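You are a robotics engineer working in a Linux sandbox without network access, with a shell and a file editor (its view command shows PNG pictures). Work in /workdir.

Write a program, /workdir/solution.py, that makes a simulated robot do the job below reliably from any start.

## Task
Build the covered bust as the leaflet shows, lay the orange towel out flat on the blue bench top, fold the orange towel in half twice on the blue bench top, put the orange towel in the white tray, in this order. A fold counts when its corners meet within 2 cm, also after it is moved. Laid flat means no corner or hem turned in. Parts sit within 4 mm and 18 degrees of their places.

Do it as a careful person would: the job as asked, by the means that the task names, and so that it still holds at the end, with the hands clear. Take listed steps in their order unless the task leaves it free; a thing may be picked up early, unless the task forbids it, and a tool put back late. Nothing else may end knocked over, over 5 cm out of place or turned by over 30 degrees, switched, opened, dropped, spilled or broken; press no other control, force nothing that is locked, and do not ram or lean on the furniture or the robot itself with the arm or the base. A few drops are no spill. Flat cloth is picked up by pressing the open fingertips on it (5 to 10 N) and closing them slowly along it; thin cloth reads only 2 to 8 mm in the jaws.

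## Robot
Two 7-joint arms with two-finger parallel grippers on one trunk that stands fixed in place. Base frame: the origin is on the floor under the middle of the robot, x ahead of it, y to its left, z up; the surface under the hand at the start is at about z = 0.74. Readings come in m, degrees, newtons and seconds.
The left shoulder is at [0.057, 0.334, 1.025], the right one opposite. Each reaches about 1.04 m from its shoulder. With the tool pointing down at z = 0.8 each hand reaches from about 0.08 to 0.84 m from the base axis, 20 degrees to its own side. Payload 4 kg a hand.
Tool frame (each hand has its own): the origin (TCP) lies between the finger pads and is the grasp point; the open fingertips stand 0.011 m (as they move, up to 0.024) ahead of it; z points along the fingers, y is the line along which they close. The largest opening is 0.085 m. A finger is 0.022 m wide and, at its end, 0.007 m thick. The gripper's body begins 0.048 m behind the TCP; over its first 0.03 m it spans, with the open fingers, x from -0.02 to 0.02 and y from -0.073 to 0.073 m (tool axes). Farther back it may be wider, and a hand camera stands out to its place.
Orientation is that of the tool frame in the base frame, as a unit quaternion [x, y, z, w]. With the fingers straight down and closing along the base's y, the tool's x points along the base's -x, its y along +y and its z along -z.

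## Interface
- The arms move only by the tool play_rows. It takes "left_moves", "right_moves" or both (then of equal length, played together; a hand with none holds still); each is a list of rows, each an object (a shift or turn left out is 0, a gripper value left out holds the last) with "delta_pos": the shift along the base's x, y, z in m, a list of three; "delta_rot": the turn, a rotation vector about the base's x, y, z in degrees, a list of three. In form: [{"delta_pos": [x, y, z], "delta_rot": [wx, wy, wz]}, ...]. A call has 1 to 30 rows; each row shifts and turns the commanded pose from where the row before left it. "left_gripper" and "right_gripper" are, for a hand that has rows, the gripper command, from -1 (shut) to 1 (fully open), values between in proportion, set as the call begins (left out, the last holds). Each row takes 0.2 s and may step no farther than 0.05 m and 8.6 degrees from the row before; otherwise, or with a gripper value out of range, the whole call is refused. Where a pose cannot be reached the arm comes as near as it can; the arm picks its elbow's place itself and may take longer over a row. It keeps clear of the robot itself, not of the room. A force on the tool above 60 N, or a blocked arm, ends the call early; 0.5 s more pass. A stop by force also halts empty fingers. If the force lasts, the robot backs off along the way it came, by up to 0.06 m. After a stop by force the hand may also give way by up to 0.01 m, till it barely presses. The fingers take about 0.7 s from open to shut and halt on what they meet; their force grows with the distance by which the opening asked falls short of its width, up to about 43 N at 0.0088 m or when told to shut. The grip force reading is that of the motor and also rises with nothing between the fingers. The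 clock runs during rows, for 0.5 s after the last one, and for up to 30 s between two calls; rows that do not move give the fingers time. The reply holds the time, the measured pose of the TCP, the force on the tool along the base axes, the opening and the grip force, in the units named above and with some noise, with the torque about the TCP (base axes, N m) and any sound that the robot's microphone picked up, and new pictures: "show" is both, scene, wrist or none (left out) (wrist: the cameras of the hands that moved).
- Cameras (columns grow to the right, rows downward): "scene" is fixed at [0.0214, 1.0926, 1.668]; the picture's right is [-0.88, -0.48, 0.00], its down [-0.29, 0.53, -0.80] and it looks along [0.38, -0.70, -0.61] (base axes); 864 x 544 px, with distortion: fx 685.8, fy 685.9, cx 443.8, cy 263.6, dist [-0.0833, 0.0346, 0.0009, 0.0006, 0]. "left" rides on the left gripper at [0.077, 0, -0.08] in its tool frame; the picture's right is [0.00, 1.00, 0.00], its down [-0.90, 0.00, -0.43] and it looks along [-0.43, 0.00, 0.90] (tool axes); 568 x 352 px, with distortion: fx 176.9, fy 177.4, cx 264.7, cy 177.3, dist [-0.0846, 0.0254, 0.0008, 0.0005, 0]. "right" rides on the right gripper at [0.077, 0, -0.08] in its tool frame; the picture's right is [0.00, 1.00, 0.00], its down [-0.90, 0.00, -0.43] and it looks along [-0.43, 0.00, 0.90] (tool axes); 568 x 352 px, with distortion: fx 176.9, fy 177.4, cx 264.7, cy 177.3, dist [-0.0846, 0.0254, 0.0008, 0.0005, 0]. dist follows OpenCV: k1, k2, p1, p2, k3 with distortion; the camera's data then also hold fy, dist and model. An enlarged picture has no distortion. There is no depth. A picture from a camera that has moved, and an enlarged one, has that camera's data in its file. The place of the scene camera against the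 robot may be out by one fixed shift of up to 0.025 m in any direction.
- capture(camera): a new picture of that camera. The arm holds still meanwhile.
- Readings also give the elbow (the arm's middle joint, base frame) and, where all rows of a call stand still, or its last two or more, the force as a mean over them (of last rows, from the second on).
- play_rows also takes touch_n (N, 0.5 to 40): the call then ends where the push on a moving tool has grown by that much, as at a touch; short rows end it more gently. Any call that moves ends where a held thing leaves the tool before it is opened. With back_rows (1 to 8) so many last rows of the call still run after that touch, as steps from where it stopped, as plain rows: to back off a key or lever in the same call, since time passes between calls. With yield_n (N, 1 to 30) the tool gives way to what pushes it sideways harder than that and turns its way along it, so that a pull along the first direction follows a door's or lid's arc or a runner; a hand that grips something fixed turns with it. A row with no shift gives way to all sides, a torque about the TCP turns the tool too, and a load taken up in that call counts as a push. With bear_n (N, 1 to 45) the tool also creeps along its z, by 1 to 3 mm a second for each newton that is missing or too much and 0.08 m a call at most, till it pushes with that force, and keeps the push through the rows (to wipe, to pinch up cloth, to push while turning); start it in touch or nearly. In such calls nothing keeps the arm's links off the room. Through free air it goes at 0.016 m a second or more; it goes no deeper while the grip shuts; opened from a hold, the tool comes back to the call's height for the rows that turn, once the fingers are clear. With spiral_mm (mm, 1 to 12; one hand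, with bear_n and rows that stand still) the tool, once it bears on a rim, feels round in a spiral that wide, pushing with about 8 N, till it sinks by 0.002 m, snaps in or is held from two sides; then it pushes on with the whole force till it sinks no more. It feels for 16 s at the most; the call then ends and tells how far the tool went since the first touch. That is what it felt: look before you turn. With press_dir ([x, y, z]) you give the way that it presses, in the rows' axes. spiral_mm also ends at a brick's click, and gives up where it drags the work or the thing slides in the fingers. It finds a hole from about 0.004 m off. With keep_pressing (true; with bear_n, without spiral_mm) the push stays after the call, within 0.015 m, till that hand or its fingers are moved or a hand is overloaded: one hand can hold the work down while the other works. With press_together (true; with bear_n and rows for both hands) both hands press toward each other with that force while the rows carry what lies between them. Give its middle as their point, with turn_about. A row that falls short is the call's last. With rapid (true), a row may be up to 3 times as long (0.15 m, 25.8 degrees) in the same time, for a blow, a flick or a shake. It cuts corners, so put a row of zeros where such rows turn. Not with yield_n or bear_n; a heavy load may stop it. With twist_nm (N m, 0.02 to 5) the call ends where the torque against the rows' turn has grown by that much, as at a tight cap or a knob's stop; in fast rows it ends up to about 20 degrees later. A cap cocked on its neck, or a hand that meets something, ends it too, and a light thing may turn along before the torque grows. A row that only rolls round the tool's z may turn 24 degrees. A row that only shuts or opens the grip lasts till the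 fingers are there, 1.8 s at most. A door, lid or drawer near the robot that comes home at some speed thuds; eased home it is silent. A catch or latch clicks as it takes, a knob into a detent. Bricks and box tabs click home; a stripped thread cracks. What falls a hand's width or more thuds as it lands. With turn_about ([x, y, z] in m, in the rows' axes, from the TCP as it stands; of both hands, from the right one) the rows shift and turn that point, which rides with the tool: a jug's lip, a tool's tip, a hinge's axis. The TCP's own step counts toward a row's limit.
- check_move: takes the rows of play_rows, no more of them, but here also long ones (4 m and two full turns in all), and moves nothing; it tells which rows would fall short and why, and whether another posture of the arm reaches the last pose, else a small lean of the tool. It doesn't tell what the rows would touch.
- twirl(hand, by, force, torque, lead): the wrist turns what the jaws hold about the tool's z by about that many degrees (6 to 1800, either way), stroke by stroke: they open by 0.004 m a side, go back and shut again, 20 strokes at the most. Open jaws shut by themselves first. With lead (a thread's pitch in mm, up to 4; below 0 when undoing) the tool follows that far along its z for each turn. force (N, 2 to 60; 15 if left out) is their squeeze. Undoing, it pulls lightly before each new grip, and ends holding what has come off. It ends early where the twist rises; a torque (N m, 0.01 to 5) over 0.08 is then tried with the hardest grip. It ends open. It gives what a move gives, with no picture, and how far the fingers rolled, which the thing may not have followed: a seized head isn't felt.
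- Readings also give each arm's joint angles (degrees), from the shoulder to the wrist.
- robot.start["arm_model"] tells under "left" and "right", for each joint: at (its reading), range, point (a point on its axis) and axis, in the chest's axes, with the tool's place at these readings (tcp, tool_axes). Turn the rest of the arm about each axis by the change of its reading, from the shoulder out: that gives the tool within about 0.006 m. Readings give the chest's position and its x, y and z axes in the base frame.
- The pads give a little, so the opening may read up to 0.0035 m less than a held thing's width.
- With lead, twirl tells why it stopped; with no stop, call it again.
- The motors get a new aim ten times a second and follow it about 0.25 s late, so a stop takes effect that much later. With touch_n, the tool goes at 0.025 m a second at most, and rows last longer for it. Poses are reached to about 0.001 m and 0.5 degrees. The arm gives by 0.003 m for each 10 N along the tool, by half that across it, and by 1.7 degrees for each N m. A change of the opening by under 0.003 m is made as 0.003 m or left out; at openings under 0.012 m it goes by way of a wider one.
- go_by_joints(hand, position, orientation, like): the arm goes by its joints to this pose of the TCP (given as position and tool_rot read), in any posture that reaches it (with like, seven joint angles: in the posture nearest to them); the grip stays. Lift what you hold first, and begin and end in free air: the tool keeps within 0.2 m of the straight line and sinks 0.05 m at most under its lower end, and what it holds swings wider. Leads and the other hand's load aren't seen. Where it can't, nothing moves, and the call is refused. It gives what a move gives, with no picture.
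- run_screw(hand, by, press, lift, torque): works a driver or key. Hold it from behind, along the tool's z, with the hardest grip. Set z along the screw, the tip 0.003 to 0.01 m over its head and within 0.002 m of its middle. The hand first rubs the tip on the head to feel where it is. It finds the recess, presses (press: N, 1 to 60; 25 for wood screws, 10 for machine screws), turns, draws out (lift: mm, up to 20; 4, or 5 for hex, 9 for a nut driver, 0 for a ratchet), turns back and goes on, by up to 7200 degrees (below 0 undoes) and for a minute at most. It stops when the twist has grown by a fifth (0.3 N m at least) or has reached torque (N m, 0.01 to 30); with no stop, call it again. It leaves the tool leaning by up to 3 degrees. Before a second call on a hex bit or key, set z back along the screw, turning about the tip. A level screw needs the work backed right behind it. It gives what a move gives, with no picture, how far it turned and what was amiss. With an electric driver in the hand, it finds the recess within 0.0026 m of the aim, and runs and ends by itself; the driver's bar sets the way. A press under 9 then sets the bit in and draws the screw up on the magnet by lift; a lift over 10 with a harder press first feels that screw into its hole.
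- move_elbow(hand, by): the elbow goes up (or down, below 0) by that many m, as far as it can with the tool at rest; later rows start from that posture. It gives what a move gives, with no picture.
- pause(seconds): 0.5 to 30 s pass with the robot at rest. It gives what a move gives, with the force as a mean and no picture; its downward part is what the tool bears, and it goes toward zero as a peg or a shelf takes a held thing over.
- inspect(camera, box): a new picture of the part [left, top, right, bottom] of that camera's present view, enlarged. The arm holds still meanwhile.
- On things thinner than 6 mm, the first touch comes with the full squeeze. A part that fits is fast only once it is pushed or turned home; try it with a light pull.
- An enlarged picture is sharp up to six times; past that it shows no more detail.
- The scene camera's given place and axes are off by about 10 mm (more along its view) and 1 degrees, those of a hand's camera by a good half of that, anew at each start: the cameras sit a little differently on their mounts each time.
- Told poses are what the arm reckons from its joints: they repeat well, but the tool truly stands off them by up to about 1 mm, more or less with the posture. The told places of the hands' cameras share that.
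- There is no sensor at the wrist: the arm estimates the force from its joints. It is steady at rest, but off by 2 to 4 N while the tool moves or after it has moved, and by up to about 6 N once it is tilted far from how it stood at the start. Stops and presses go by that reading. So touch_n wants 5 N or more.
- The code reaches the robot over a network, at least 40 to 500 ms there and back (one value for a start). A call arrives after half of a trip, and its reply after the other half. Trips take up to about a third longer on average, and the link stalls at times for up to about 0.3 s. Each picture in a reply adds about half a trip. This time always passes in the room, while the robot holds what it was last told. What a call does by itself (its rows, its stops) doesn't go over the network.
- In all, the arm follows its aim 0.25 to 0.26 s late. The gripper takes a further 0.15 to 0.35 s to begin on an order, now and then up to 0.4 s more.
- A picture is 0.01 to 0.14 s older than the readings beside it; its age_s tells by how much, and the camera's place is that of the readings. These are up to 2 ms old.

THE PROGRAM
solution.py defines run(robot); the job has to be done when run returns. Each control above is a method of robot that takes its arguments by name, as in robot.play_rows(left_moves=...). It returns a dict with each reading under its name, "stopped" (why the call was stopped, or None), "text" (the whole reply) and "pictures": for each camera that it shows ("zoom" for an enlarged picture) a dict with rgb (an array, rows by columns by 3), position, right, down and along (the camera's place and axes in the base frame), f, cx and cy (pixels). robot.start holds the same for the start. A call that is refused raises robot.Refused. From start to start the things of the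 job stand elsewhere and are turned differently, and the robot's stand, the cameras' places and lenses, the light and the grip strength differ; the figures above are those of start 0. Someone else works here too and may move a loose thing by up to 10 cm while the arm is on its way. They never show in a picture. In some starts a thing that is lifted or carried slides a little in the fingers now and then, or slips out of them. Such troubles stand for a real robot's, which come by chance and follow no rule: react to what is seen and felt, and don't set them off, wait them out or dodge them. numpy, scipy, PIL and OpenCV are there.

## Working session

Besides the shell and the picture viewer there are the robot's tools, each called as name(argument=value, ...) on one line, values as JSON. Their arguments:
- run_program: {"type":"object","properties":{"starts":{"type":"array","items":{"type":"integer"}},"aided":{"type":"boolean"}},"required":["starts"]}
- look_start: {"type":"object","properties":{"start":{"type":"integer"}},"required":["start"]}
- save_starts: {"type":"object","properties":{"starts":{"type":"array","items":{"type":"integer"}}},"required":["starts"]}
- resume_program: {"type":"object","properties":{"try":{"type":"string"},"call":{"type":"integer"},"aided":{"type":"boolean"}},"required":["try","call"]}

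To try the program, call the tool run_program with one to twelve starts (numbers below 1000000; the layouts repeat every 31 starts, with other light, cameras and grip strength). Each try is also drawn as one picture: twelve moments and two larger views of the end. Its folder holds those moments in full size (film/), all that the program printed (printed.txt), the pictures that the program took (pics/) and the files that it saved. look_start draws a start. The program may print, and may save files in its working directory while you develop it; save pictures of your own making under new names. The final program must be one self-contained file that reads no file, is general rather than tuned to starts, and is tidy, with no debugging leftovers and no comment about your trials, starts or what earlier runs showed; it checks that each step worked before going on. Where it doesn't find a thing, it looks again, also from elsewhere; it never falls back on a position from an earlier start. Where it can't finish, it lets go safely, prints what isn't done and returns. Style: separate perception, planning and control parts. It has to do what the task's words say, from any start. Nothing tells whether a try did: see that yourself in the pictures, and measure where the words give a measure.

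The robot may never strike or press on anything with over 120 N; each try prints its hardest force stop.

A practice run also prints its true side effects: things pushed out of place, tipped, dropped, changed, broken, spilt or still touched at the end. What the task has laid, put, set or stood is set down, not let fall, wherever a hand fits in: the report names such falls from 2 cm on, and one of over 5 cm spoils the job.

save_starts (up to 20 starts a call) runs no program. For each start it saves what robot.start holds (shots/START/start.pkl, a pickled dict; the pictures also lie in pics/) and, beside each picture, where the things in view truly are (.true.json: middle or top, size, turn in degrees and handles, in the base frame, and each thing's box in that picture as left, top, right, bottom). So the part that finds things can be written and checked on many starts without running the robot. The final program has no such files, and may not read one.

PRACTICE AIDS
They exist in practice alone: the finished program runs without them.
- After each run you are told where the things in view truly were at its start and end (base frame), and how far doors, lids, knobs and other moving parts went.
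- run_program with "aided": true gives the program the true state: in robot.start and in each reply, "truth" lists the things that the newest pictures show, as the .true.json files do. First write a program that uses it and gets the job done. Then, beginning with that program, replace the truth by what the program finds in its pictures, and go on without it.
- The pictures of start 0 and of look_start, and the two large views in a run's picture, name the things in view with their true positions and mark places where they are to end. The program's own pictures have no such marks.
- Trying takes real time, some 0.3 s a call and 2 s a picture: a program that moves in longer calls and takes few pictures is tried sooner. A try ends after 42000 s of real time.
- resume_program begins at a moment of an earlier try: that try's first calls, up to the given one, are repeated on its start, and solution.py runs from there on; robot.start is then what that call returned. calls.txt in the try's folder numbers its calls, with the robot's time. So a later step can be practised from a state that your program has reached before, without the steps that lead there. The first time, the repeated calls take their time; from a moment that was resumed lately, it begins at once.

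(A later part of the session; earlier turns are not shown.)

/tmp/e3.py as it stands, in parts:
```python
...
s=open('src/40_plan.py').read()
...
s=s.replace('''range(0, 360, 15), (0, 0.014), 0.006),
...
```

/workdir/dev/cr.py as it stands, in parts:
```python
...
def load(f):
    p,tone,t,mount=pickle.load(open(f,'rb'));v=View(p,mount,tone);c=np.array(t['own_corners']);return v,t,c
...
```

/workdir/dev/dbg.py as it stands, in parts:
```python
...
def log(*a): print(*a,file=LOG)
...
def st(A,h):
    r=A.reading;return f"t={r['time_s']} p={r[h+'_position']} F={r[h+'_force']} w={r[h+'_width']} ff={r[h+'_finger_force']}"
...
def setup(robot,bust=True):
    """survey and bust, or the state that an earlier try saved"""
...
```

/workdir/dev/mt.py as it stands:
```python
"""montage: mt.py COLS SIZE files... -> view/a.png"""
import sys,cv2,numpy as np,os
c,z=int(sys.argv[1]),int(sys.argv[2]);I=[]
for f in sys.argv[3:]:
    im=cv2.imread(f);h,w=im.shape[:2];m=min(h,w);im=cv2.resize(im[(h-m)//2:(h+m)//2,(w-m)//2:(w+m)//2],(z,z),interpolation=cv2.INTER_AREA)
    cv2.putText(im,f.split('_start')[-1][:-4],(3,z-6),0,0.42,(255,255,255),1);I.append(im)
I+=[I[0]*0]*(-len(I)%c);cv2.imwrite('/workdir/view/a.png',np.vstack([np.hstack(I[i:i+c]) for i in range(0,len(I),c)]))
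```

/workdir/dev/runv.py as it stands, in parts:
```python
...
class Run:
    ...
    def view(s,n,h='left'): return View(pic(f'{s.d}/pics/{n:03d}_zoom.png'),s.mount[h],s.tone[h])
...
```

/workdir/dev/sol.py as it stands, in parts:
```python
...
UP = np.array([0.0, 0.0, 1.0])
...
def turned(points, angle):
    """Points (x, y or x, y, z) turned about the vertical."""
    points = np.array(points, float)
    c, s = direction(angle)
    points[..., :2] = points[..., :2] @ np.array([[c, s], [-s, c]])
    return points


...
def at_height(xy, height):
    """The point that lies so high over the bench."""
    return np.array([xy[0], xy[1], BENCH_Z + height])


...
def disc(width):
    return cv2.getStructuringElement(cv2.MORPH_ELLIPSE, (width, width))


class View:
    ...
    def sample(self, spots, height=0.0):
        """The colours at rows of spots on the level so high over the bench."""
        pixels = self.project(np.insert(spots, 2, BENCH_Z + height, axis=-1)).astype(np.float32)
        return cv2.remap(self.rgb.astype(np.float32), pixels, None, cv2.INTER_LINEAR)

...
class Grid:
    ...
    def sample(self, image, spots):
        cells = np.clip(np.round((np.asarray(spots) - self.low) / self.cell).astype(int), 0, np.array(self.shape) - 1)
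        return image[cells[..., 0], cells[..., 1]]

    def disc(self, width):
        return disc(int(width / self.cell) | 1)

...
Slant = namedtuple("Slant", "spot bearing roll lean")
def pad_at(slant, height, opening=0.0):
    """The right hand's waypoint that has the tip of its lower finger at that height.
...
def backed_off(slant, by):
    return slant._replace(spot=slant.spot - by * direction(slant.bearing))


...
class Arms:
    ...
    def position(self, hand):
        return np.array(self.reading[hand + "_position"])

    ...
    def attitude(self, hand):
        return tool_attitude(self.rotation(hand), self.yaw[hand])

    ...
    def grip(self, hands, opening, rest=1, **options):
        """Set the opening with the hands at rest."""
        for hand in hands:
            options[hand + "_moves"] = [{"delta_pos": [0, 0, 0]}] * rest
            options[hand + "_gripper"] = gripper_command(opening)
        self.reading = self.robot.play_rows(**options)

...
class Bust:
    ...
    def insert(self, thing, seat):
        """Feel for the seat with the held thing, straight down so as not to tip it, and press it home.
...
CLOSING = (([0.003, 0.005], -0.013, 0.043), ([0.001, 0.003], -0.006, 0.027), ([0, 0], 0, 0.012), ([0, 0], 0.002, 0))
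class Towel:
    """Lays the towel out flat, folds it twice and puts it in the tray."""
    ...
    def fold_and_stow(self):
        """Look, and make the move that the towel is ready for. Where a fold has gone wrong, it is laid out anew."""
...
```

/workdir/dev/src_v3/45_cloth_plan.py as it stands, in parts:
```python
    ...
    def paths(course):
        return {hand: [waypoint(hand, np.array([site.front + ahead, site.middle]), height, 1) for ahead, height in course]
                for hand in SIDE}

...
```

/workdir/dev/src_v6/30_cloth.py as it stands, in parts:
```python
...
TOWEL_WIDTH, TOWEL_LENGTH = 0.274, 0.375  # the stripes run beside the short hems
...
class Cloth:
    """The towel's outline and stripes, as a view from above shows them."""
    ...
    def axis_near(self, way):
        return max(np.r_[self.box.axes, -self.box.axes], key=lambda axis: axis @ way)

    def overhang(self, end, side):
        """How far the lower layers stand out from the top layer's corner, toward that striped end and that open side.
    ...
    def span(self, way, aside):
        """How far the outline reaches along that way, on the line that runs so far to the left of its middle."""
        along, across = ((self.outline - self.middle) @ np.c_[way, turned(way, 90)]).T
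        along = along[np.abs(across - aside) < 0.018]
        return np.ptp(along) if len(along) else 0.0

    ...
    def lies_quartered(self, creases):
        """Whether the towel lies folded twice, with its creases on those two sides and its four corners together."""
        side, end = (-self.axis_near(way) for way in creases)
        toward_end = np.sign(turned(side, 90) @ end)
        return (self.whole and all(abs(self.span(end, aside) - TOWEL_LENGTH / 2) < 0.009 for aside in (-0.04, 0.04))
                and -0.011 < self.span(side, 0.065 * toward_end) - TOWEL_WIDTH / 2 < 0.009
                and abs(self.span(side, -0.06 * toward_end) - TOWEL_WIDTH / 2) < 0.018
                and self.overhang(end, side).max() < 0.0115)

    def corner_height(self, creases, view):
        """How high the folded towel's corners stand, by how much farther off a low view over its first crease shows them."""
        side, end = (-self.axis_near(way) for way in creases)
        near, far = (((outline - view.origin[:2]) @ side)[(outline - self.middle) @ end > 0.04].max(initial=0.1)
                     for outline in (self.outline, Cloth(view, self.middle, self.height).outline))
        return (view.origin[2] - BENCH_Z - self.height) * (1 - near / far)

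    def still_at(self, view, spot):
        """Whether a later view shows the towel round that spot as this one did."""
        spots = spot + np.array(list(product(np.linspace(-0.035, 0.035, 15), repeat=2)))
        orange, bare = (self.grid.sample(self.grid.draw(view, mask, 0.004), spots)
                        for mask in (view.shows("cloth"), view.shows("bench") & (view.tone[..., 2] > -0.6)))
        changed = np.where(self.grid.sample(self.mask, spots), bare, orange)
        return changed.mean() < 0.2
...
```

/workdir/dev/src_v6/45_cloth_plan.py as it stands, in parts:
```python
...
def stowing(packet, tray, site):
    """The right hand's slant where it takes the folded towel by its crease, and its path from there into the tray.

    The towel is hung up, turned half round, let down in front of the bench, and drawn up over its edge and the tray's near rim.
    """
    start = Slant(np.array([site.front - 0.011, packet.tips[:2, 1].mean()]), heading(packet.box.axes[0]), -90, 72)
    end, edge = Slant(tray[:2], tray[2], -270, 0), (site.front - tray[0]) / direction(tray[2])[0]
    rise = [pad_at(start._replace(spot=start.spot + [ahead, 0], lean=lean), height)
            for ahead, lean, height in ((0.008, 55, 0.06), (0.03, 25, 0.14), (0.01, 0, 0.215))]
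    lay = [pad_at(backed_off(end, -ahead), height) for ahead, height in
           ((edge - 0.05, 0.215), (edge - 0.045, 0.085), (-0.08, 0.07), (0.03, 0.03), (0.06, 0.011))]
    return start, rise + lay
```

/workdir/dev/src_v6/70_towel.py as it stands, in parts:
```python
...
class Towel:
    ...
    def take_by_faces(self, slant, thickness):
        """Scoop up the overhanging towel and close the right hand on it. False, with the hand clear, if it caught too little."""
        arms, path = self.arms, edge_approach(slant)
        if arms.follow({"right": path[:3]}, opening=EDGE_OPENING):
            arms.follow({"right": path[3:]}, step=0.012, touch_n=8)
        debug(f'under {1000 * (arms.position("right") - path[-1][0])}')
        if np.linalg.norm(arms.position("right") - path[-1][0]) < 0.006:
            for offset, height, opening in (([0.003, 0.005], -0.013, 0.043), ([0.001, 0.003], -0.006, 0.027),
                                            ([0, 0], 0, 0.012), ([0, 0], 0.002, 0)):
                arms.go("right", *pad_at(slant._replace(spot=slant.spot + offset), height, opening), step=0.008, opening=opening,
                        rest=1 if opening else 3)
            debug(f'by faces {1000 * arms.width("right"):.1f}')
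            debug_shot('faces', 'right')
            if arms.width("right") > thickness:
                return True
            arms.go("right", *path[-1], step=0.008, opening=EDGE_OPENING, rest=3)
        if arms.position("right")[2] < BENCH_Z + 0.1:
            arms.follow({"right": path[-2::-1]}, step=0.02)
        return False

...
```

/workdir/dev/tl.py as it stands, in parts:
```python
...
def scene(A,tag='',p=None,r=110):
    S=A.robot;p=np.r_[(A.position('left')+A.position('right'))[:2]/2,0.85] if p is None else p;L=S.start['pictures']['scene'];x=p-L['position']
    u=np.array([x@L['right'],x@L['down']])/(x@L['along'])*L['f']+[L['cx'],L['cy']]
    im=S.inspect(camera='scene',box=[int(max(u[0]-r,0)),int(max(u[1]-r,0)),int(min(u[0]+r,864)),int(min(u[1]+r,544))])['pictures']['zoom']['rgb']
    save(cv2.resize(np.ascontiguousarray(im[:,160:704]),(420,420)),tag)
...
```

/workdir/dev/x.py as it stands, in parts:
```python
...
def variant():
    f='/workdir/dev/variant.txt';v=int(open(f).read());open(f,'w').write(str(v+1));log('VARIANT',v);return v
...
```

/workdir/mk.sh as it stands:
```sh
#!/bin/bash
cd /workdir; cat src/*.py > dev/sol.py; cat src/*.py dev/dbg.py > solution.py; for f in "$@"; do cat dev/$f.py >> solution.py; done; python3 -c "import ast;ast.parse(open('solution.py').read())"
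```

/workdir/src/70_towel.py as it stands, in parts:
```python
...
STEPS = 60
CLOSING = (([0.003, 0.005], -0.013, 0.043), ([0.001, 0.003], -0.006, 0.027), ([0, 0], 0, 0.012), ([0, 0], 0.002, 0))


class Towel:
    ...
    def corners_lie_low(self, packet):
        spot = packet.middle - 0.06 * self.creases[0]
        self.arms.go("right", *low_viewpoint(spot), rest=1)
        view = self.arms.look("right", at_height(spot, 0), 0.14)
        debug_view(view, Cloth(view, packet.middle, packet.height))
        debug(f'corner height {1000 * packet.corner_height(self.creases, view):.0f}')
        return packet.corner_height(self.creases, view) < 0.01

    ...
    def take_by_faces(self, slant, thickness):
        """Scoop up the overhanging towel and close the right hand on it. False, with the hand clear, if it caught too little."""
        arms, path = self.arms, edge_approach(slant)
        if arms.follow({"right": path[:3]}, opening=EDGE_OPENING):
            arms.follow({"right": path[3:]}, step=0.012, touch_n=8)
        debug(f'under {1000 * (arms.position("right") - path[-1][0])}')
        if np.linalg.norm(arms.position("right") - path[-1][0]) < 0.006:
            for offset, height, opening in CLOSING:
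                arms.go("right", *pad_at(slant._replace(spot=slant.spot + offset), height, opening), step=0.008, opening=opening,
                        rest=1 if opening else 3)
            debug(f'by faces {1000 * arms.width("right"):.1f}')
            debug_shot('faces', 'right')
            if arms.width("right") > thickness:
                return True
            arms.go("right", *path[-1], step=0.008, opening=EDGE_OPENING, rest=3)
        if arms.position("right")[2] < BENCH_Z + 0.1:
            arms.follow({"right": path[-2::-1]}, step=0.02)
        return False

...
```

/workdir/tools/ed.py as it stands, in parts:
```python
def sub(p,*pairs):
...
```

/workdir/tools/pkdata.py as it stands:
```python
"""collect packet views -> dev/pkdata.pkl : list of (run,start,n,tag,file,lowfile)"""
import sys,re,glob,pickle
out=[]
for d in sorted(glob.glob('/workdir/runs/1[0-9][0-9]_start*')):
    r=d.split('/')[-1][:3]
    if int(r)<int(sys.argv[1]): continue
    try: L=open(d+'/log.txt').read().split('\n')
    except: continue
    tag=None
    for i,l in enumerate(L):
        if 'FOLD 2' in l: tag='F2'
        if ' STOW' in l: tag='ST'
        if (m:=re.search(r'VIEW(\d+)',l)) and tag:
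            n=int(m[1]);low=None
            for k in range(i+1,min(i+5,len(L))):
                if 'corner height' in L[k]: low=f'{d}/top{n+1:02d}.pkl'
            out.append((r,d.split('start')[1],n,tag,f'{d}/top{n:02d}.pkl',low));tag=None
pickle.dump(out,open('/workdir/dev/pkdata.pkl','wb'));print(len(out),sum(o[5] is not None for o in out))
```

```bash
cd /workdir; for r in 119 120 121 122 123; do grep -E 'state|VARIANT|faces|p0|^t=| c |VIEW[23]|height|REJ|not seen' runs/${r}_start74/log.txt | sed 's/| w.*//' | cut -c1-170; done
```

```text
state /workdir/runs/117_start79/state.pkl
VARIANT 0
#8 t987 tray not seen 
#70 t1029 tray not seen 
#137 t1082 by faces 6.5 
#139 p0 [[464, -130, 3], [459, -129, 1], [463, -129, 8], [468, -124, 2]] open 0.26 top 13 w 85.2 6.5
t=1082.0 p=[0.2788, -0.0699, 0.7538] F=[-1.0, 0.3, 0.2] w=0.0065 ff=10.3 [-89.6  64.9   0.5]
#144 c [[414, -319, 7], [416, -319, 5], [410, -312, 11], [412, -316, 7]] open 0.24 top 34 w 85.2 4.1
#151 t1124 VIEW2 [[420, -319, 7], [422, -320, 5], [420, -311, 13], [418, -317, 7]] open 0.27 top 21 SPREAD 12 area 0.26 whole True misfit 4 sides [189.7 143.6 184.9 136.1
#153 t1127 VIEW3 [[420, -319, 7], [422, -320, 5], [420, -311, 13], [418, -317, 7]] open 0.27 top 21 SPREAD 12 area 0.27 whole True misfit 12 sides [187.3 146.9 184.6 146.
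#153 t1127 corner height 7 
state /workdir/runs/117_start79/state.pkl
VARIANT 1
#8 t987 tray not seen 
#70 t1026 tray not seen 
#137 t1078 by faces 4.8 
#139 p0 [[464, -130, 3], [459, -129, 1], [468, -128, 9], [468, -125, 2]] open 0.25 top 23 w 85.2 4.8
t=1078.5 p=[0.2794, -0.0705, 0.7643] F=[-1.4, 0.4, -1.1] w=0.0048 ff=29.4 [-90.   64.7   0.3]
#144 c [[416, -310, 7], [419, -310, 5], [413, -307, 12], [414, -311, 7]] open 0.24 top 34 w 85.2 4.4
#151 t1120 VIEW2 [[422, -311, 7], [424, -311, 5], [420, -307, 13], [419, -312, 7]] open 0.26 top 19 SPREAD 10 area 0.25 whole True misfit 3 sides [188.2 137.9 186.3 136.7
#153 t1123 VIEW3 [[422, -311, 7], [424, -311, 5], [420, -307, 13], [419, -312, 7]] open 0.26 top 19 SPREAD 10 area 0.26 whole True misfit 11 sides [188.5 145.7 186.3 139.
#153 t1123 corner height 6 
state /workdir/runs/117_start79/state.pkl
VARIANT 2
#8 t987 tray not seen 
#70 t1027 tray not seen 
#137 t1078 by faces 6.5 
#139 p0 [[464, -130, 3], [459, -129, 1], [467, -128, 9], [468, -124, 2]] open 0.26 top 13 w 85.2 6.5
t=1078.3 p=[0.2804, -0.0706, 0.7541] F=[0.4, 0.3, 1.0] w=0.0065 ff=10.9 [-90.   65.4   0.3]
#144 c [[417, -316, 6], [420, -318, 5], [411, -313, 12], [413, -317, 7]] open 0.22 top 38 w 85.2 4.4
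#151 t1120 VIEW2 [[421, -316, 6], [424, -318, 5], [416, -312, 12], [417, -317, 7]] open 0.26 top 21 SPREAD 12 area 0.25 whole True misfit 4 sides [187.8 138.8 184.9 136.8
#153 t1123 VIEW3 [[421, -316, 6], [424, -318, 5], [416, -312, 12], [417, -317, 7]] open 0.26 top 21 SPREAD 12 area 0.27 whole True misfit 9 sides [189.6 144.1 185.5 148.2
#153 t1123 corner height 6 
state /workdir/runs/117_start79/state.pkl
VARIANT 3
#8 t987 tray not seen 
#70 t1028 tray not seen 
#137 t1081 by faces 6.0 
#139 p0 [[464, -130, 3], [459, -129, 1], [469, -128, 9], [468, -125, 2]] open 0.26 top 22 w 85.2 6.0
t=1080.8 p=[0.2794, -0.0716, 0.7639] F=[-1.2, -0.1, -2.8] w=0.006 ff=9.2 [-89.8  64.7  -0.1]
#144 c [[418, -309, 7], [421, -310, 5], [414, -300, 11], [415, -304, 5]] open 0.24 top 39 w 85.2 4.1
#151 t1122 VIEW2 [[423, -308, 7], [426, -309, 5], [418, -299, 11], [420, -303, 5]] open 0.26 top 23 SPREAD 14 area 0.26 whole True misfit 7 sides [186.9 141.6 186.6 136.3
#153 t1126 VIEW3 [[423, -308, 7], [426, -309, 5], [418, -299, 11], [420, -303, 5]] open 0.26 top 23 SPREAD 14 area 0.27 whole True misfit 10 sides [188.5 148.7 186.9 143.
#153 t1126 corner height 5 
state /workdir/runs/117_start79/state.pkl
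VARIANT 4
#8 t987 tray not seen 
#70 t1026 tray not seen 
#137 t1079 by faces 6.0 
#139 p0 [[464, -130, 3], [459, -129, 1], [469, -128, 9], [468, -125, 2]] open 0.25 top 22 w 85.2 6.0
t=1078.8 p=[0.2802, -0.0696, 0.7637] F=[-0.2, 0.1, -1.9] w=0.006 ff=9.5 [-90.1  65.8   0.3]
#144 c [[408, -308, 7], [411, -309, 5], [406, -304, 13], [405, -309, 7]] open 0.25 top 32 w 85.2 4.4
#151 t1122 VIEW2 [[414, -307, 7], [416, -307, 5], [411, -303, 13], [411, -308, 7]] open 0.26 top 19 SPREAD 10 area 0.25 whole True misfit 3 sides [188.4 137.1 185.3 137.4
#153 t1126 VIEW3 [[414, -307, 7], [416, -307, 5], [411, -303, 13], [411, -308, 7]] open 0.26 top 19 SPREAD 10 area 0.27 whole True misfit 8 sides [189.5 144.9 185.4 145.2
#153 t1126 corner height 5 
```

```bash
cd /workdir; cat > dev/d4.py <<'E'

STEPS=2
def run(robot):
    global CLOSING,stowing,STATE
    STATE=open('/workdir/dev/state.txt').read().strip()
    S,A,P=setup(robot);T=Towel(P);v=variant()
    wait,lift,endh,lean=eval(open('/workdir/dev/variants.txt').read())[v];log('wait,lift,endh,lean',wait,lift,endh,lean)
    if lift: CLOSING=(([0.003, 0.005], -0.010, 0.043), ([0.001, 0.003], 0.002, 0.027), ([0, 0], 0.011, 0.012), ([0, 0], 0.014, 0))
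    old=stowing
    def stowing(packet,tray,site):
        start,path=old(packet,tray,site);end=Slant(tray[:2], tray[2], -270, 0)
        path[-2]=pad_at(backed_off(end,-0.03)._replace(lean=lean*0.7),0.03);path[-1]=pad_at(backed_off(end,-0.06)._replace(lean=lean),endh)
        return start,path
    T.creases=np.array([[0,1.],[-1,0]]);T.near=np.array([T.site.front+0.07,-0.06]);T.spread=lambda c:log('REJECTED')
    f=A.follow
    def fol(paths,**k):
        if len(paths.get('right',()))==8:
            scene(A,'p0',r=50,p=A.position('right')+[0.05,0,-0.02]);log(st(A,'right'),A.attitude('right'))
            for _ in range(wait): A.grip(['right'],0,rest=3);log(st(A,'right'))
            ok=f(paths,**k);scene(A,f'c',r=50,p=A.position('right')-0.04*UP);log(ok,st(A,'right'));return ok
        return f(paths,**k)
    A.follow=fol
    try: T.fold_and_stow();log('DONE')
    except Trouble as e: log(e)
    scene(A,'end',r=50,p=at_height(P.plan.tray,0.01))
E
echo 0 > dev/variant.txt; echo 117_start74 > dev/state.txt; echo '[(4,0,0.011,0),(4,1,0.011,0),(4,1,0.012,-22)]' > dev/variants.txt; ./mk.sh x d4
cat > tools/sv.sh <<'E'
for r in "$@"; do grep -h -E 'lean|faces|p0|^t=| c |VIEW[2]|height|REJ|not seen' /workdir/runs/${r}_start*/log.txt | sed 's/| w.*//;s/area.*misfit//;s/open [0-9.]* //' | cut -c1-150; done
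E
```

```text
(no output)
```

resume_program(try="117_start74", call=501, aided=true)

```text
start 74: the program ran to its end; ended at 1062 s after 40 calls; force stops 0; side effects: none; picture: runs/124_start74/film.png
truly, at the start (base frame, m): walnut plinth middle [0.419, 0.492, 0.761], turned -64.0 degrees; grey bust neck middle [0.528, 0.168, 0.772], turned 89.0 degrees; grey bust head middle [0.481, 0.315, 0.773], turned -29.0 degrees; clear dust cover middle [0.592, 0.48, 0.825], turned -163.0 degrees; orange towel middle [0.557, -0.023, 0.758], its own corners [[0.512, 0.022, 0.741], [0.629, 0.066, 0.753], [0.609, -0.052, 0.789], [0.476, -0.15, 0.741]], 32% lying open; blue bench top top [0.67, 0.0, 0.74], turned -90.0 degrees; white tray top [0.51, -0.37, 0.744], turned -90.0 degrees; bust stand middle [0.615, 0.29, 0.757], turned -90.0 degrees
truly, at the end (base frame, m): walnut plinth middle [0.614, 0.268, 0.781], turned -91.0 degrees; grey bust neck middle [0.614, 0.273, 0.814], turned -90.0 degrees; grey bust head middle [0.614, 0.298, 0.863], turned -92.0 degrees; clear dust cover middle [0.614, 0.288, 0.839], turned -165.0 degrees; orange towel middle [0.504, -0.363, 0.747], its own corners [[0.413, -0.303, 0.747], [0.418, -0.303, 0.745], [0.425, -0.286, 0.751], [0.414, -0.296, 0.746]], 28% lying open; blue bench top top [0.67, 0.0, 0.74], turned -90.0 degrees; white tray top [0.51, -0.37, 0.744], turned -90.0 degrees; white tray middle [0.51, -0.37, 0.755], turned -90.0 degrees; bust stand middle [0.615, 0.29, 0.757], turned -90.0 degrees
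```

resume_program(try="117_start74", call=501, aided=true)

```text
start 74: the program ran to its end; ended at 1062 s after 40 calls; force stops 0; side effects: none; picture: runs/125_start74/film.png
truly, at the start (base frame, m): walnut plinth middle [0.419, 0.492, 0.761], turned -64.0 degrees; grey bust neck middle [0.528, 0.168, 0.772], turned 89.0 degrees; grey bust head middle [0.481, 0.315, 0.773], turned -29.0 degrees; clear dust cover middle [0.592, 0.48, 0.825], turned -163.0 degrees; orange towel middle [0.557, -0.023, 0.758], its own corners [[0.512, 0.022, 0.741], [0.629, 0.066, 0.753], [0.609, -0.052, 0.789], [0.476, -0.15, 0.741]], 32% lying open; blue bench top top [0.67, 0.0, 0.74], turned -90.0 degrees; white tray top [0.51, -0.37, 0.744], turned -90.0 degrees; bust stand middle [0.615, 0.29, 0.757], turned -90.0 degrees
truly, at the end (base frame, m): walnut plinth middle [0.614, 0.268, 0.781], turned -91.0 degrees; grey bust neck middle [0.614, 0.273, 0.814], turned -90.0 degrees; grey bust head middle [0.614, 0.298, 0.863], turned -92.0 degrees; clear dust cover middle [0.614, 0.288, 0.839], turned -165.0 degrees; orange towel middle [0.503, -0.367, 0.747], its own corners [[0.41, -0.309, 0.747], [0.416, -0.309, 0.745], [0.421, -0.293, 0.752], [0.41, -0.303, 0.747]], 28% lying open; blue bench top top [0.67, 0.0, 0.74], turned -90.0 degrees; white tray top [0.51, -0.37, 0.744], turned -90.0 degrees; white tray middle [0.51, -0.37, 0.755], turned -90.0 degrees; bust stand middle [0.615, 0.29, 0.757], turned -90.0 degrees
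```

resume_program(try="117_start74", call=501, aided=true)

```text
start 74: the program ran to its end; ended at 1065 s after 42 calls; force stops 0; side effects: none; picture: runs/126_start74/film.png
truly, at the start (base frame, m): walnut plinth middle [0.419, 0.492, 0.761], turned -64.0 degrees; grey bust neck middle [0.528, 0.168, 0.772], turned 89.0 degrees; grey bust head middle [0.481, 0.315, 0.773], turned -29.0 degrees; clear dust cover middle [0.592, 0.48, 0.825], turned -163.0 degrees; orange towel middle [0.557, -0.023, 0.758], its own corners [[0.512, 0.022, 0.741], [0.629, 0.066, 0.753], [0.609, -0.052, 0.789], [0.476, -0.15, 0.741]], 32% lying open; blue bench top top [0.67, 0.0, 0.74], turned -90.0 degrees; white tray top [0.51, -0.37, 0.744], turned -90.0 degrees; bust stand middle [0.615, 0.29, 0.757], turned -90.0 degrees
truly, at the end (base frame, m): walnut plinth middle [0.614, 0.268, 0.781], turned -91.0 degrees; grey bust neck middle [0.614, 0.273, 0.814], turned -90.0 degrees; grey bust head middle [0.614, 0.298, 0.863], turned -92.0 degrees; clear dust cover middle [0.614, 0.288, 0.839], turned -165.0 degrees; orange towel middle [0.497, -0.369, 0.748], its own corners [[0.406, -0.31, 0.747], [0.411, -0.31, 0.745], [0.405, -0.301, 0.753], [0.406, -0.305, 0.747]], 26% lying open; blue bench top top [0.67, 0.0, 0.74], turned -90.0 degrees; white tray top [0.51, -0.37, 0.744], turned -90.0 degrees; white tray middle [0.51, -0.37, 0.755], turned -90.0 degrees; bust stand middle [0.615, 0.29, 0.757], turned -90.0 degrees
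```

```bash
cd /workdir; sh tools/sv.sh 124 125 126; python3 dev/mt.py 6 290 runs/12[456]_start74/x*.png
```

```text
wait,lift,endh,lean 4 0 0.011 0
#21 t1014 by faces 6.5 
#23 p0 [[464, -130, 3], [459, -129, 1], [465, -130, 9], [468, -124, 2]] top 13 w 85.2 6.5
t=1014.4 p=[0.2765, -0.063, 0.7537] F=[-1.5, 0.3, -1.5] w=0.0065 ff=10.3 [-90.1  61.   -0.1]
t=1015.8 p=[0.2765, -0.063, 0.7537] F=[-1.4, 0.3, -1.4] w=0.0065 ff=10.4
t=1016.9 p=[0.2765, -0.063, 0.7537] F=[-1.5, 0.2, -1.5] w=0.0065 ff=10.6
t=1018.1 p=[0.2765, -0.063, 0.7537] F=[-1.6, 0.2, -1.4] w=0.0065 ff=10.5
t=1019.3 p=[0.2765, -0.063, 0.7537] F=[-1.6, 0.1, -1.5] w=0.0065 ff=11.1
#32 c [[403, -306, 7], [408, -306, 5], [403, -294, 13], [404, -298, 6]] top 29 w 85.2 4.1
#39 t1062 VIEW2 [[413, -303, 7], [418, -303, 5], [425, -286, 11], [414, -296, 6]] top 23 SPREAD 21  8 sides [188.4 147.2 185.8 134.4]
REJECTED
wait,lift,endh,lean 4 1 0.011 0
#21 t1014 by faces 6.0 
#23 p0 [[464, -130, 3], [459, -129, 1], [469, -127, 9], [468, -124, 2]] top 20 w 85.2 6.0
t=1014.0 p=[0.2771, -0.0626, 0.766] F=[-1.3, -1.0, -2.6] w=0.006 ff=9.5 [-89.6  61.    0. ]
t=1015.3 p=[0.2771, -0.0627, 0.7659] F=[-1.2, -1.1, -2.7] w=0.006 ff=9.5
t=1016.5 p=[0.2771, -0.0627, 0.7659] F=[-1.2, -1.1, -2.5] w=0.006 ff=9.6
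t=1017.7 p=[0.2771, -0.0627, 0.7659] F=[-1.1, -0.9, -2.6] w=0.006 ff=9.7
t=1018.8 p=[0.2771, -0.0627, 0.7659] F=[-1.2, -0.9, -2.7] w=0.006 ff=9.8
#32 c [[405, -309, 7], [411, -309, 5], [403, -300, 13], [404, -303, 7]] top 30 w 85.2 4.4
#39 t1061 VIEW2 [[410, -309, 7], [416, -309, 5], [421, -293, 12], [410, -303, 7]] top 24 SPREAD 20  8 sides [190.4 146.2 183.  134. ]
REJECTED
wait,lift,endh,lean 4 1 0.012 -22
#21 t1014 by faces 6.0 
#23 p0 [[464, -130, 3], [459, -129, 1], [468, -128, 9], [468, -125, 2]] top 21 w 85.2 6.0
t=1014.4 p=[0.2765, -0.0623, 0.7655] F=[-1.5, -0.9, -2.2] w=0.006 ff=10.0 [-89.9  61.1  -0. ]
t=1015.7 p=[0.2765, -0.0623, 0.7655] F=[-1.5, -1.0, -2.2] w=0.006 ff=10.2
t=1016.9 p=[0.2765, -0.0623, 0.7655] F=[-1.5, -1.0, -2.2] w=0.006 ff=9.3
t=1018.0 p=[0.2765, -0.0623, 0.7655] F=[-1.6, -0.8, -2.2] w=0.006 ff=9.4
t=1019.2 p=[0.2765, -0.0623, 0.7655] F=[-1.5, -0.8, -2.4] w=0.006 ff=9.8
#32 c [[399, -313, 7], [405, -312, 5], [399, -304, 13], [399, -308, 7]] top 28 w 85.2 4.4
#39 t1061 VIEW2 [[406, -310, 7], [411, -310, 5], [405, -301, 13], [406, -305, 7]] top 19 SPREAD 13  5 sides [187.8 140.4 183.8 135.5]
#41 t1064 corner height 5 
```

```bash
cd /workdir; echo 0 > dev/variant.txt; echo '[(0,0,0.02,0),(0,1,0.02,0),(0,1,0.019,-20),(0,0,0.019,-20),(0,1,0.026,0)]' > dev/variants.txt
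```

```text
(no output)
```

resume_program(try="117_start74", call=501, aided=true)

```text
start 74: the program ran to its end; ended at 1057 s after 36 calls; force stops 0; side effects: none; picture: runs/127_start74/film.png
truly, at the start (base frame, m): walnut plinth middle [0.419, 0.492, 0.761], turned -64.0 degrees; grey bust neck middle [0.528, 0.168, 0.772], turned 89.0 degrees; grey bust head middle [0.481, 0.315, 0.773], turned -29.0 degrees; clear dust cover middle [0.592, 0.48, 0.825], turned -163.0 degrees; orange towel middle [0.557, -0.023, 0.758], its own corners [[0.512, 0.022, 0.741], [0.629, 0.066, 0.753], [0.609, -0.052, 0.789], [0.476, -0.15, 0.741]], 32% lying open; blue bench top top [0.67, 0.0, 0.74], turned -90.0 degrees; white tray top [0.51, -0.37, 0.744], turned -90.0 degrees; bust stand middle [0.615, 0.29, 0.757], turned -90.0 degrees
truly, at the end (base frame, m): walnut plinth middle [0.614, 0.268, 0.781], turned -91.0 degrees; grey bust neck middle [0.614, 0.273, 0.814], turned -90.0 degrees; grey bust head middle [0.614, 0.298, 0.863], turned -92.0 degrees; clear dust cover middle [0.614, 0.288, 0.839], turned -165.0 degrees; orange towel middle [0.503, -0.366, 0.748], its own corners [[0.414, -0.305, 0.747], [0.418, -0.306, 0.745], [0.415, -0.294, 0.753], [0.415, -0.298, 0.746]], 26% lying open; blue bench top top [0.67, 0.0, 0.74], turned -90.0 degrees; white tray top [0.51, -0.37, 0.744], turned -90.0 degrees; white tray middle [0.51, -0.37, 0.755], turned -90.0 degrees; bust stand middle [0.615, 0.29, 0.757], turned -90.0 degrees
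```

resume_program(try="117_start74", call=501, aided=true)

```text
start 74: the program ran to its end; ended at 1061 s after 38 calls; force stops 0; side effects: none; picture: runs/128_start74/film.png
truly, at the start (base frame, m): walnut plinth middle [0.419, 0.492, 0.761], turned -64.0 degrees; grey bust neck middle [0.528, 0.168, 0.772], turned 89.0 degrees; grey bust head middle [0.481, 0.315, 0.773], turned -29.0 degrees; clear dust cover middle [0.592, 0.48, 0.825], turned -163.0 degrees; orange towel middle [0.557, -0.023, 0.758], its own corners [[0.512, 0.022, 0.741], [0.629, 0.066, 0.753], [0.609, -0.052, 0.789], [0.476, -0.15, 0.741]], 32% lying open; blue bench top top [0.67, 0.0, 0.74], turned -90.0 degrees; white tray top [0.51, -0.37, 0.744], turned -90.0 degrees; bust stand middle [0.615, 0.29, 0.757], turned -90.0 degrees
truly, at the end (base frame, m): walnut plinth middle [0.614, 0.268, 0.781], turned -91.0 degrees; grey bust neck middle [0.614, 0.273, 0.814], turned -90.0 degrees; grey bust head middle [0.614, 0.298, 0.863], turned -92.0 degrees; clear dust cover middle [0.614, 0.288, 0.839], turned -165.0 degrees; orange towel middle [0.502, -0.37, 0.748], its own corners [[0.41, -0.313, 0.747], [0.415, -0.313, 0.745], [0.409, -0.303, 0.753], [0.41, -0.307, 0.747]], 26% lying open; blue bench top top [0.67, 0.0, 0.74], turned -90.0 degrees; white tray top [0.51, -0.37, 0.744], turned -90.0 degrees; white tray middle [0.51, -0.37, 0.755], turned -90.0 degrees; bust stand middle [0.615, 0.29, 0.757], turned -90.0 degrees
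```

resume_program(try="117_start74", call=501, aided=true)

```text
start 74: the program ran to its end; ended at 1060 s after 38 calls; force stops 0; side effects: none; picture: runs/129_start74/film.png
truly, at the start (base frame, m): walnut plinth middle [0.419, 0.492, 0.761], turned -64.0 degrees; grey bust neck middle [0.528, 0.168, 0.772], turned 89.0 degrees; grey bust head middle [0.481, 0.315, 0.773], turned -29.0 degrees; clear dust cover middle [0.592, 0.48, 0.825], turned -163.0 degrees; orange towel middle [0.557, -0.023, 0.758], its own corners [[0.512, 0.022, 0.741], [0.629, 0.066, 0.753], [0.609, -0.052, 0.789], [0.476, -0.15, 0.741]], 32% lying open; blue bench top top [0.67, 0.0, 0.74], turned -90.0 degrees; white tray top [0.51, -0.37, 0.744], turned -90.0 degrees; bust stand middle [0.615, 0.29, 0.757], turned -90.0 degrees
truly, at the end (base frame, m): walnut plinth middle [0.614, 0.268, 0.781], turned -91.0 degrees; grey bust neck middle [0.614, 0.273, 0.814], turned -90.0 degrees; grey bust head middle [0.614, 0.298, 0.863], turned -92.0 degrees; clear dust cover middle [0.614, 0.288, 0.839], turned -165.0 degrees; orange towel middle [0.5, -0.369, 0.748], its own corners [[0.408, -0.312, 0.747], [0.413, -0.312, 0.745], [0.409, -0.302, 0.754], [0.41, -0.306, 0.746]], 26% lying open; blue bench top top [0.67, 0.0, 0.74], turned -90.0 degrees; white tray top [0.51, -0.37, 0.744], turned -90.0 degrees; white tray middle [0.51, -0.37, 0.755], turned -90.0 degrees; bust stand middle [0.615, 0.29, 0.757], turned -90.0 degrees
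```

resume_program(try="117_start74", call=501, aided=true)

```text
start 74: the program ran to its end; ended at 1062 s after 39 calls; force stops 0; side effects: none; picture: runs/130_start74/film.png
truly, at the start (base frame, m): walnut plinth middle [0.419, 0.492, 0.761], turned -64.0 degrees; grey bust neck middle [0.528, 0.168, 0.772], turned 89.0 degrees; grey bust head middle [0.481, 0.315, 0.773], turned -29.0 degrees; clear dust cover middle [0.592, 0.48, 0.825], turned -163.0 degrees; orange towel middle [0.557, -0.023, 0.758], its own corners [[0.512, 0.022, 0.741], [0.629, 0.066, 0.753], [0.609, -0.052, 0.789], [0.476, -0.15, 0.741]], 32% lying open; blue bench top top [0.67, 0.0, 0.74], turned -90.0 degrees; white tray top [0.51, -0.37, 0.744], turned -90.0 degrees; bust stand middle [0.615, 0.29, 0.757], turned -90.0 degrees
truly, at the end (base frame, m): walnut plinth middle [0.614, 0.268, 0.781], turned -91.0 degrees; grey bust neck middle [0.614, 0.273, 0.814], turned -90.0 degrees; grey bust head middle [0.614, 0.298, 0.863], turned -92.0 degrees; clear dust cover middle [0.614, 0.288, 0.839], turned -165.0 degrees; orange towel middle [0.501, -0.367, 0.748], its own corners [[0.413, -0.303, 0.747], [0.417, -0.303, 0.745], [0.414, -0.294, 0.753], [0.416, -0.299, 0.746]], 26% lying open; blue bench top top [0.67, 0.0, 0.74], turned -90.0 degrees; white tray top [0.51, -0.37, 0.744], turned -90.0 degrees; white tray middle [0.51, -0.37, 0.755], turned -90.0 degrees; bust stand middle [0.615, 0.29, 0.757], turned -90.0 degrees
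```

```bash
cd /workdir; sh tools/sv.sh 127 128 129 130 | grep -v '^t='; python3 dev/mt.py 6 290 runs/12[4789]_start74/x0[23].png runs/130_start74/x0[23].png runs/126_start74/x0[23].png
```

```text
wait,lift,endh,lean 0 0 0.02 0
#21 t1014 by faces 6.5 
#23 p0 [[464, -130, 3], [459, -129, 1], [465, -130, 9], [468, -124, 2]] top 13 w 85.2 6.5
#28 c [[408, -307, 7], [411, -308, 5], [407, -296, 13], [408, -300, 6]] top 34 w 85.2 4.1
#35 t1057 VIEW2 [[414, -305, 7], [418, -306, 5], [415, -294, 13], [415, -298, 6]] top 19 SPREAD 15  5 sides [186.5 143.3 183.  136. ]
REJECTED
wait,lift,endh,lean 0 1 0.02 0
#21 t1014 by faces 6.0 
#23 p0 [[464, -130, 3], [459, -129, 1], [467, -128, 9], [468, -125, 2]] top 21 w 85.2 6.0
#28 c [[406, -314, 7], [411, -314, 5], [404, -304, 13], [406, -308, 7]] top 37 w 85.2 4.1
#35 t1057 VIEW2 [[410, -313, 7], [415, -313, 5], [409, -303, 13], [410, -307, 7]] top 19 SPREAD 14  4 sides [187.4 141.5 182.4 135.9]
#37 t1060 corner height 5 
wait,lift,endh,lean 0 1 0.019 -20
#21 t1015 by faces 4.8 
#23 p0 [[464, -130, 3], [459, -129, 1], [467, -128, 9], [467, -125, 2]] top 22 w 85.2 4.8
#28 c [[403, -312, 7], [408, -312, 5], [404, -303, 14], [405, -307, 6]] top 35 w 85.2 4.1
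#35 t1056 VIEW2 [[408, -312, 7], [413, -312, 5], [409, -302, 14], [410, -306, 6]] top 19 SPREAD 14  4 sides [188.3 141.3 182.8 136.3]
#37 t1060 corner height 5 
wait,lift,endh,lean 0 0 0.019 -20
#21 t1014 by faces 6.8 
#23 p0 [[464, -130, 3], [459, -129, 1], [463, -130, 8], [468, -124, 2]] top 12 w 85.2 6.8
#29 c [[407, -304, 7], [411, -303, 5], [408, -295, 13], [410, -299, 6]] top 33 w 85.2 4.1
#36 t1058 VIEW2 [[413, -303, 7], [417, -303, 5], [414, -294, 13], [416, -299, 6]] top 20 SPREAD 12  3 sides [186.5 141.2 183.5 136.3]
#38 t1061 corner height 5 
```

View /workdir/view/a.png

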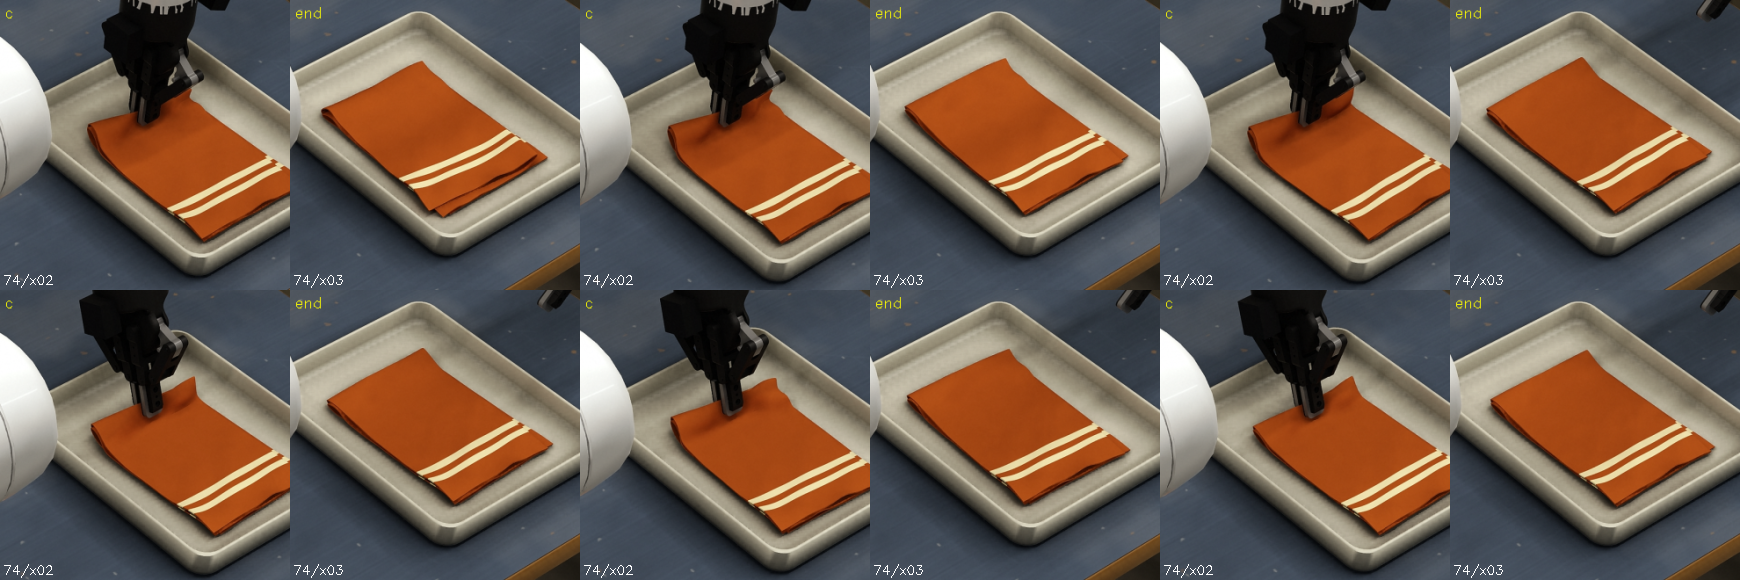

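```bash
cd /workdir; python3 - <<'E'
import sys;sys.path.insert(0,'tools')
from ed import sub
sub('src/70_towel.py',
("""            for offset, height, opening in CLOSING:
""","""            for offset, height, opening in (([0.003, 0.005], -0.013, 0.043), ([0.001, 0.003], -0.006, 0.027),
                                            ([0, 0], 0, 0.012), ([0, 0], 0.002, 0)):
"""),
("CLOSING = (([0.003, 0.005], -0.013, 0.043), ([0.001, 0.003], -0.006, 0.027), ([0, 0], 0, 0.012), ([0, 0], 0.002, 0))\n",""),
("packet.corner_height(self.creases, view) < 0.01","packet.corner_height(self.creases, view) < 0.008"))
sub('src/45_cloth_plan.py',("(0.03, 0.03), (0.06, 0.011))]","(0.03, 0.033), (0.062, 0.02))]"))
sub('src/30_cloth.py',
(("        toward_end = np.sign(turned(side, 90) @ end)","    def corner_height"),
'''        toward_end = np.sign(turned(side, 90) @ end)
        wider, (beyond_end, beyond_side) = self.span(side, 0.065 * toward_end) - TOWEL_WIDTH / 2, self.overhang(end, side)
        return (self.whole and all(abs(self.span(end, aside) - TOWEL_LENGTH / 2) < 0.009 for aside in (-0.04, 0.04))
                and abs(self.span(side, -0.06 * toward_end) - TOWEL_WIDTH / 2) < 0.018
                and np.hypot(max(abs(wider), beyond_side), beyond_end) < 0.0115 and self.corner_shade(end, side) < 0.3)

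    def corner_shade(self, end, side):
        """How much darker than the cloth about it the corner between those two sides gets, as it does where it curls."""
        axes = np.array([end, side])
        outline, inward = (self.outline - self.middle) @ axes.T, np.arange(-0.005, 0.06, 0.001)
        corner = outline[(outline > outline.max(axis=0) - 0.07).all(axis=1)].max(axis=0, initial=0)
        spots = self.middle + (corner - np.dstack(np.meshgrid(inward, inward))) @ axes
        red, green, _ = np.log(self.view.sample(spots, self.height) + 3).transpose(2, 0, 1)
        orange = cv2.erode(np.uint8(red - green - self.view.bench_tone[0] > 0.6), disc(5), borderValue=1) > 0
        light = cv2.GaussianBlur(red, (0, 0), 1.0)
        near = light[:38, :38][orange[:38, :38]]
        return np.median(light[orange]) - np.percentile(near, 1) if len(near) else np.inf

'''))
E
./mk.sh d1; cat > dev/pf.py <<'E'
import sys;sys.path.insert(0,'/workdir/dev')
from cr import *
D=pickle.load(open('/workdir/dev/pkdata.pkl','rb'));I=lambda x:np.round(1000*np.array(x)).astype(int)
rows=[]
for r,st,n,tag,f,low in D:
    v,t,c=load(f);s=Cloth(v,np.array(t['centre']),0.007+0.004*(tag=='ST'))
    cr=np.eye(2) if tag=='F2' else np.array([[0,-1.],[1,0]])
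    if tag=='ST' and int(r)<109: cr=np.array([[0,1.],[1,0]])
    side,end=(-s.axis_near(w) for w in cr);te=np.sign(turned(side,90)@end);true=I(np.linalg.norm(c[:,None]-c,axis=2).max())
    ok=s.lies_quartered(cr)
    if true>32 and not ok or (ok and true<18 and not (low and len(sys.argv)>1)): continue
    o=f"{r}:{st}:{n} {tag} {'ok' if ok else '--'} len {I([s.span(end,a)-TOWEL_LENGTH/2 for a in(-0.04,0.04)])} w {I([s.span(side,0.065*te)-TOWEL_WIDTH/2,s.span(side,-0.06*te)-TOWEL_WIDTH/2])} oh {I(s.overhang(end,side))} shade {s.corner_shade(end,side):.2f}"
    if low: lv=load(low)[0];o+=f" h {1000*s.corner_height(cr,lv):.0f} lowshade {Cloth(lv,s.middle,s.height).corner_shade(end,side):.2f}"
    rows.append((true,o))
for a,b in sorted(rows): print(a,b)
E
python3 tools/pkdata.py 102; python3 dev/pf.py 1
```

```text
94 26
6 117:80:20 ST ok len [ 1 -2] w [2 1] oh [0 2] shade 0.06 h -2 lowshade 0.04
7 106:0:17 ST -- len [2 2] w [0 1] oh [-6 67] shade 0.10
9 106:27:16 ST -- len [1 3] w [1 2] oh [ 5 66] shade 0.08
10 114:62:29 ST ok len [3 0] w [2 1] oh [2 2] shade 0.08 h 2 lowshade 0.04
10 117:83:12 ST ok len [0 0] w [1 0] oh [3 4] shade 0.18 h 1 lowshade 0.11
10 120:74:2 ST ok len [3 1] w [3 1] oh [2 2] shade 0.06 h 5 lowshade 0.04
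10 123:74:2 ST ok len [3 1] w [4 2] oh [1 2] shade 0.05 h 5 lowshade 0.03
11 102:1:8 ST -- len [-47 -33] w [10  6] oh [-17  76] shade 0.05
11 114:63:9 ST ok len [ 4 -1] w [0 2] oh [1 3] shade 0.04 h -1 lowshade 0.04
11 114:67:9 ST ok len [1 0] w [1 2] oh [-1  2] shade 0.03 h -2 lowshade 0.03
11 114:70:12 ST ok len [1 1] w [0 2] oh [-1  1] shade 0.03 h -0 lowshade 0.02
11 117:78:9 ST ok len [ 2 -1] w [1 1] oh [0 0] shade 0.09 h 1 lowshade 0.02
12 103:1:3 ST -- len [0 5] w [1 1] oh [16 67] shade 0.04
12 117:85:24 ST ok len [-1 -1] w [5 2] oh [8 3] shade 0.11 h 1 lowshade 0.06
12 119:74:2 ST ok len [1 0] w [7 2] oh [2 1] shade 0.06 h 7 lowshade 0.05
12 121:74:2 ST ok len [ 0 -1] w [3 2] oh [-2  1] shade 0.06 h 6 lowshade 0.04
12 130:74:2 ST ok len [ 1 -1] w [6 1] oh [0 2] shade 0.04 h 5 lowshade 0.03
13 104:1:3 ST -- len [-5 -3] w [5 3] oh [-22  59] shade 0.14
13 106:27:14 F2 -- len [0 0] w [2 4] oh [ 1 -1] shade 0.31
13 108:31:19 F2 -- len [2 3] w [3 6] oh [-3  5] shade 0.34
13 117:75:9 ST ok len [3 0] w [6 2] oh [-1  2] shade 0.06 h 4 lowshade 0.05
13 117:81:34 ST ok len [2 0] w [1 1] oh [1 1] shade 0.20 h 3 lowshade 0.16
13 126:74:2 ST ok len [ 1 -1] w [7 2] oh [0 2] shade 0.06 h 4 lowshade 0.03
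14 118:74:2 ST ok len [1 0] w [9 2] oh [5 5] shade 0.08 h 5 lowshade 0.03
14 122:74:2 ST ok len [2 1] w [8 3] oh [0 2] shade 0.05 h 5 lowshade 0.06
14 128:74:2 ST ok len [ 2 -2] w [6 1] oh [0 1] shade 0.06 h 5 lowshade 0.03
14 129:74:2 ST ok len [ 2 -2] w [8 2] oh [0 1] shade 0.06 h 5 lowshade 0.03
15 114:64:9 ST -- len [4 0] w [ 6 -1] oh [11  1] shade 0.10
15 114:71:19 ST ok len [8 2] w [3 1] oh [7 4] shade 0.06 h 3 lowshade 0.03
15 117:77:9 ST ok len [ 2 -1] w [2 2] oh [-1  1] shade 0.04 h 4 lowshade 0.06
16 105:1:3 ST -- len [-1  7] w [0 2] oh [ 3 66] shade 0.05
16 114:38:10 ST ok len [ 1 -4] w [6 1] oh [2 9] shade 0.10 h -4 lowshade 0.07
16 117:81:7 F2 -- len [ 3 -1] w [7 7] oh [-2 14] shade 0.14
17 117:74:10 ST -- len [0 1] w [12  1] oh [8 0] shade 0.05
18 114:62:11 ST -- len [3 3] w [15  3] oh [8 3] shade 0.08
18 114:72:29 F2 -- len [2 2] w [16  6] oh [-1  7] shade 0.18
18 117:74:23 ST -- len [ 2 -1] w [9 1] oh [9 3] shade 0.07
19 106:12:26 F2 -- len [ -2 -14] w [6 3] oh [-4 17] shade 0.24
19 117:79:25 F2 ok len [0 0] w [4 8] oh [-1 10] shade 0.25
19 117:81:31 F2 ok len [-1  0] w [6 6] oh [0 3] shade 0.15
20 106:9:13 F2 -- len [ 1 -1] w [6 5] oh [-2 12] shade 0.15
20 117:74:46 F2 ok len [ 2 -1] w [-1  8] oh [-3  5] shade 0.15
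20 125:74:2 ST -- len [2 0] w [13  1] oh [10  4] shade 0.11
21 106:24:19 F2 ok len [5 5] w [6 6] oh [-2  6] shade 0.21
21 114:65:11 ST -- len [3 1] w [12  2] oh [12  3] shade 0.07
21 117:74:49 ST -- len [1 1] w [10  1] oh [10  2] shade 0.13
21 124:74:2 ST -- len [2 1] w [13  1] oh [10  4] shade 0.11
22 106:7:16 F2 -- len [5 3] w [ 1 10] oh [17  7] shade 0.17
22 108:35:9 F2 -- len [0 1] w [8 7] oh [-2 17] shade 0.17
22 108:43:22 F2 ok len [5 2] w [1 8] oh [-1  5] shade 0.19
23 106:9:17 F2 -- len [-1  0] w [10  7] oh [-1 20] shade 0.21
23 108:58:15 ST -- len [2 5] w [2 2] oh [3 5] shade 0.56
23 117:79:28 ST -- len [ 3 -1] w [8 0] oh [11  3] shade 0.17 h 7 lowshade 0.12
24 108:33:14 F2 -- len [2 2] w [1 7] oh [0 3] shade 0.56
24 117:74:7 F2 ok len [2 1] w [-2  7] oh [-3  3] shade 0.12
25 117:76:22 F2 -- len [1 1] w [8 6] oh [2 8] shade 0.35
26 108:33:17 ST -- len [2 4] w [3 1] oh [3 6] shade 0.45
26 117:76:25 ST -- len [2 0] w [3 1] oh [1 4] shade 0.37 h 4 lowshade 1.30
27 108:60:8 F2 -- len [2 3] w [6 6] oh [1 5] shade 0.76
29 106:3:15 ST -- len [0 2] w [ 2 14] oh [-4 67] shade 0.12
29 106:5:11 F2 -- len [2 2] w [6 7] oh [-2 10] shade 0.62
29 108:31:22 ST -- len [-1  3] w [7 1] oh [3 0] shade 0.36
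30 117:84:39 F2 -- len [-2 -1] w [12  7] oh [ 8 21] shade 0.34
32 108:36:9 F2 -- len [13 10] w [-5  4] oh [29  0] shade 0.29
46 117:80:8 F2 ok len [2 0] w [2 7] oh [1 2] shade 0.23
```

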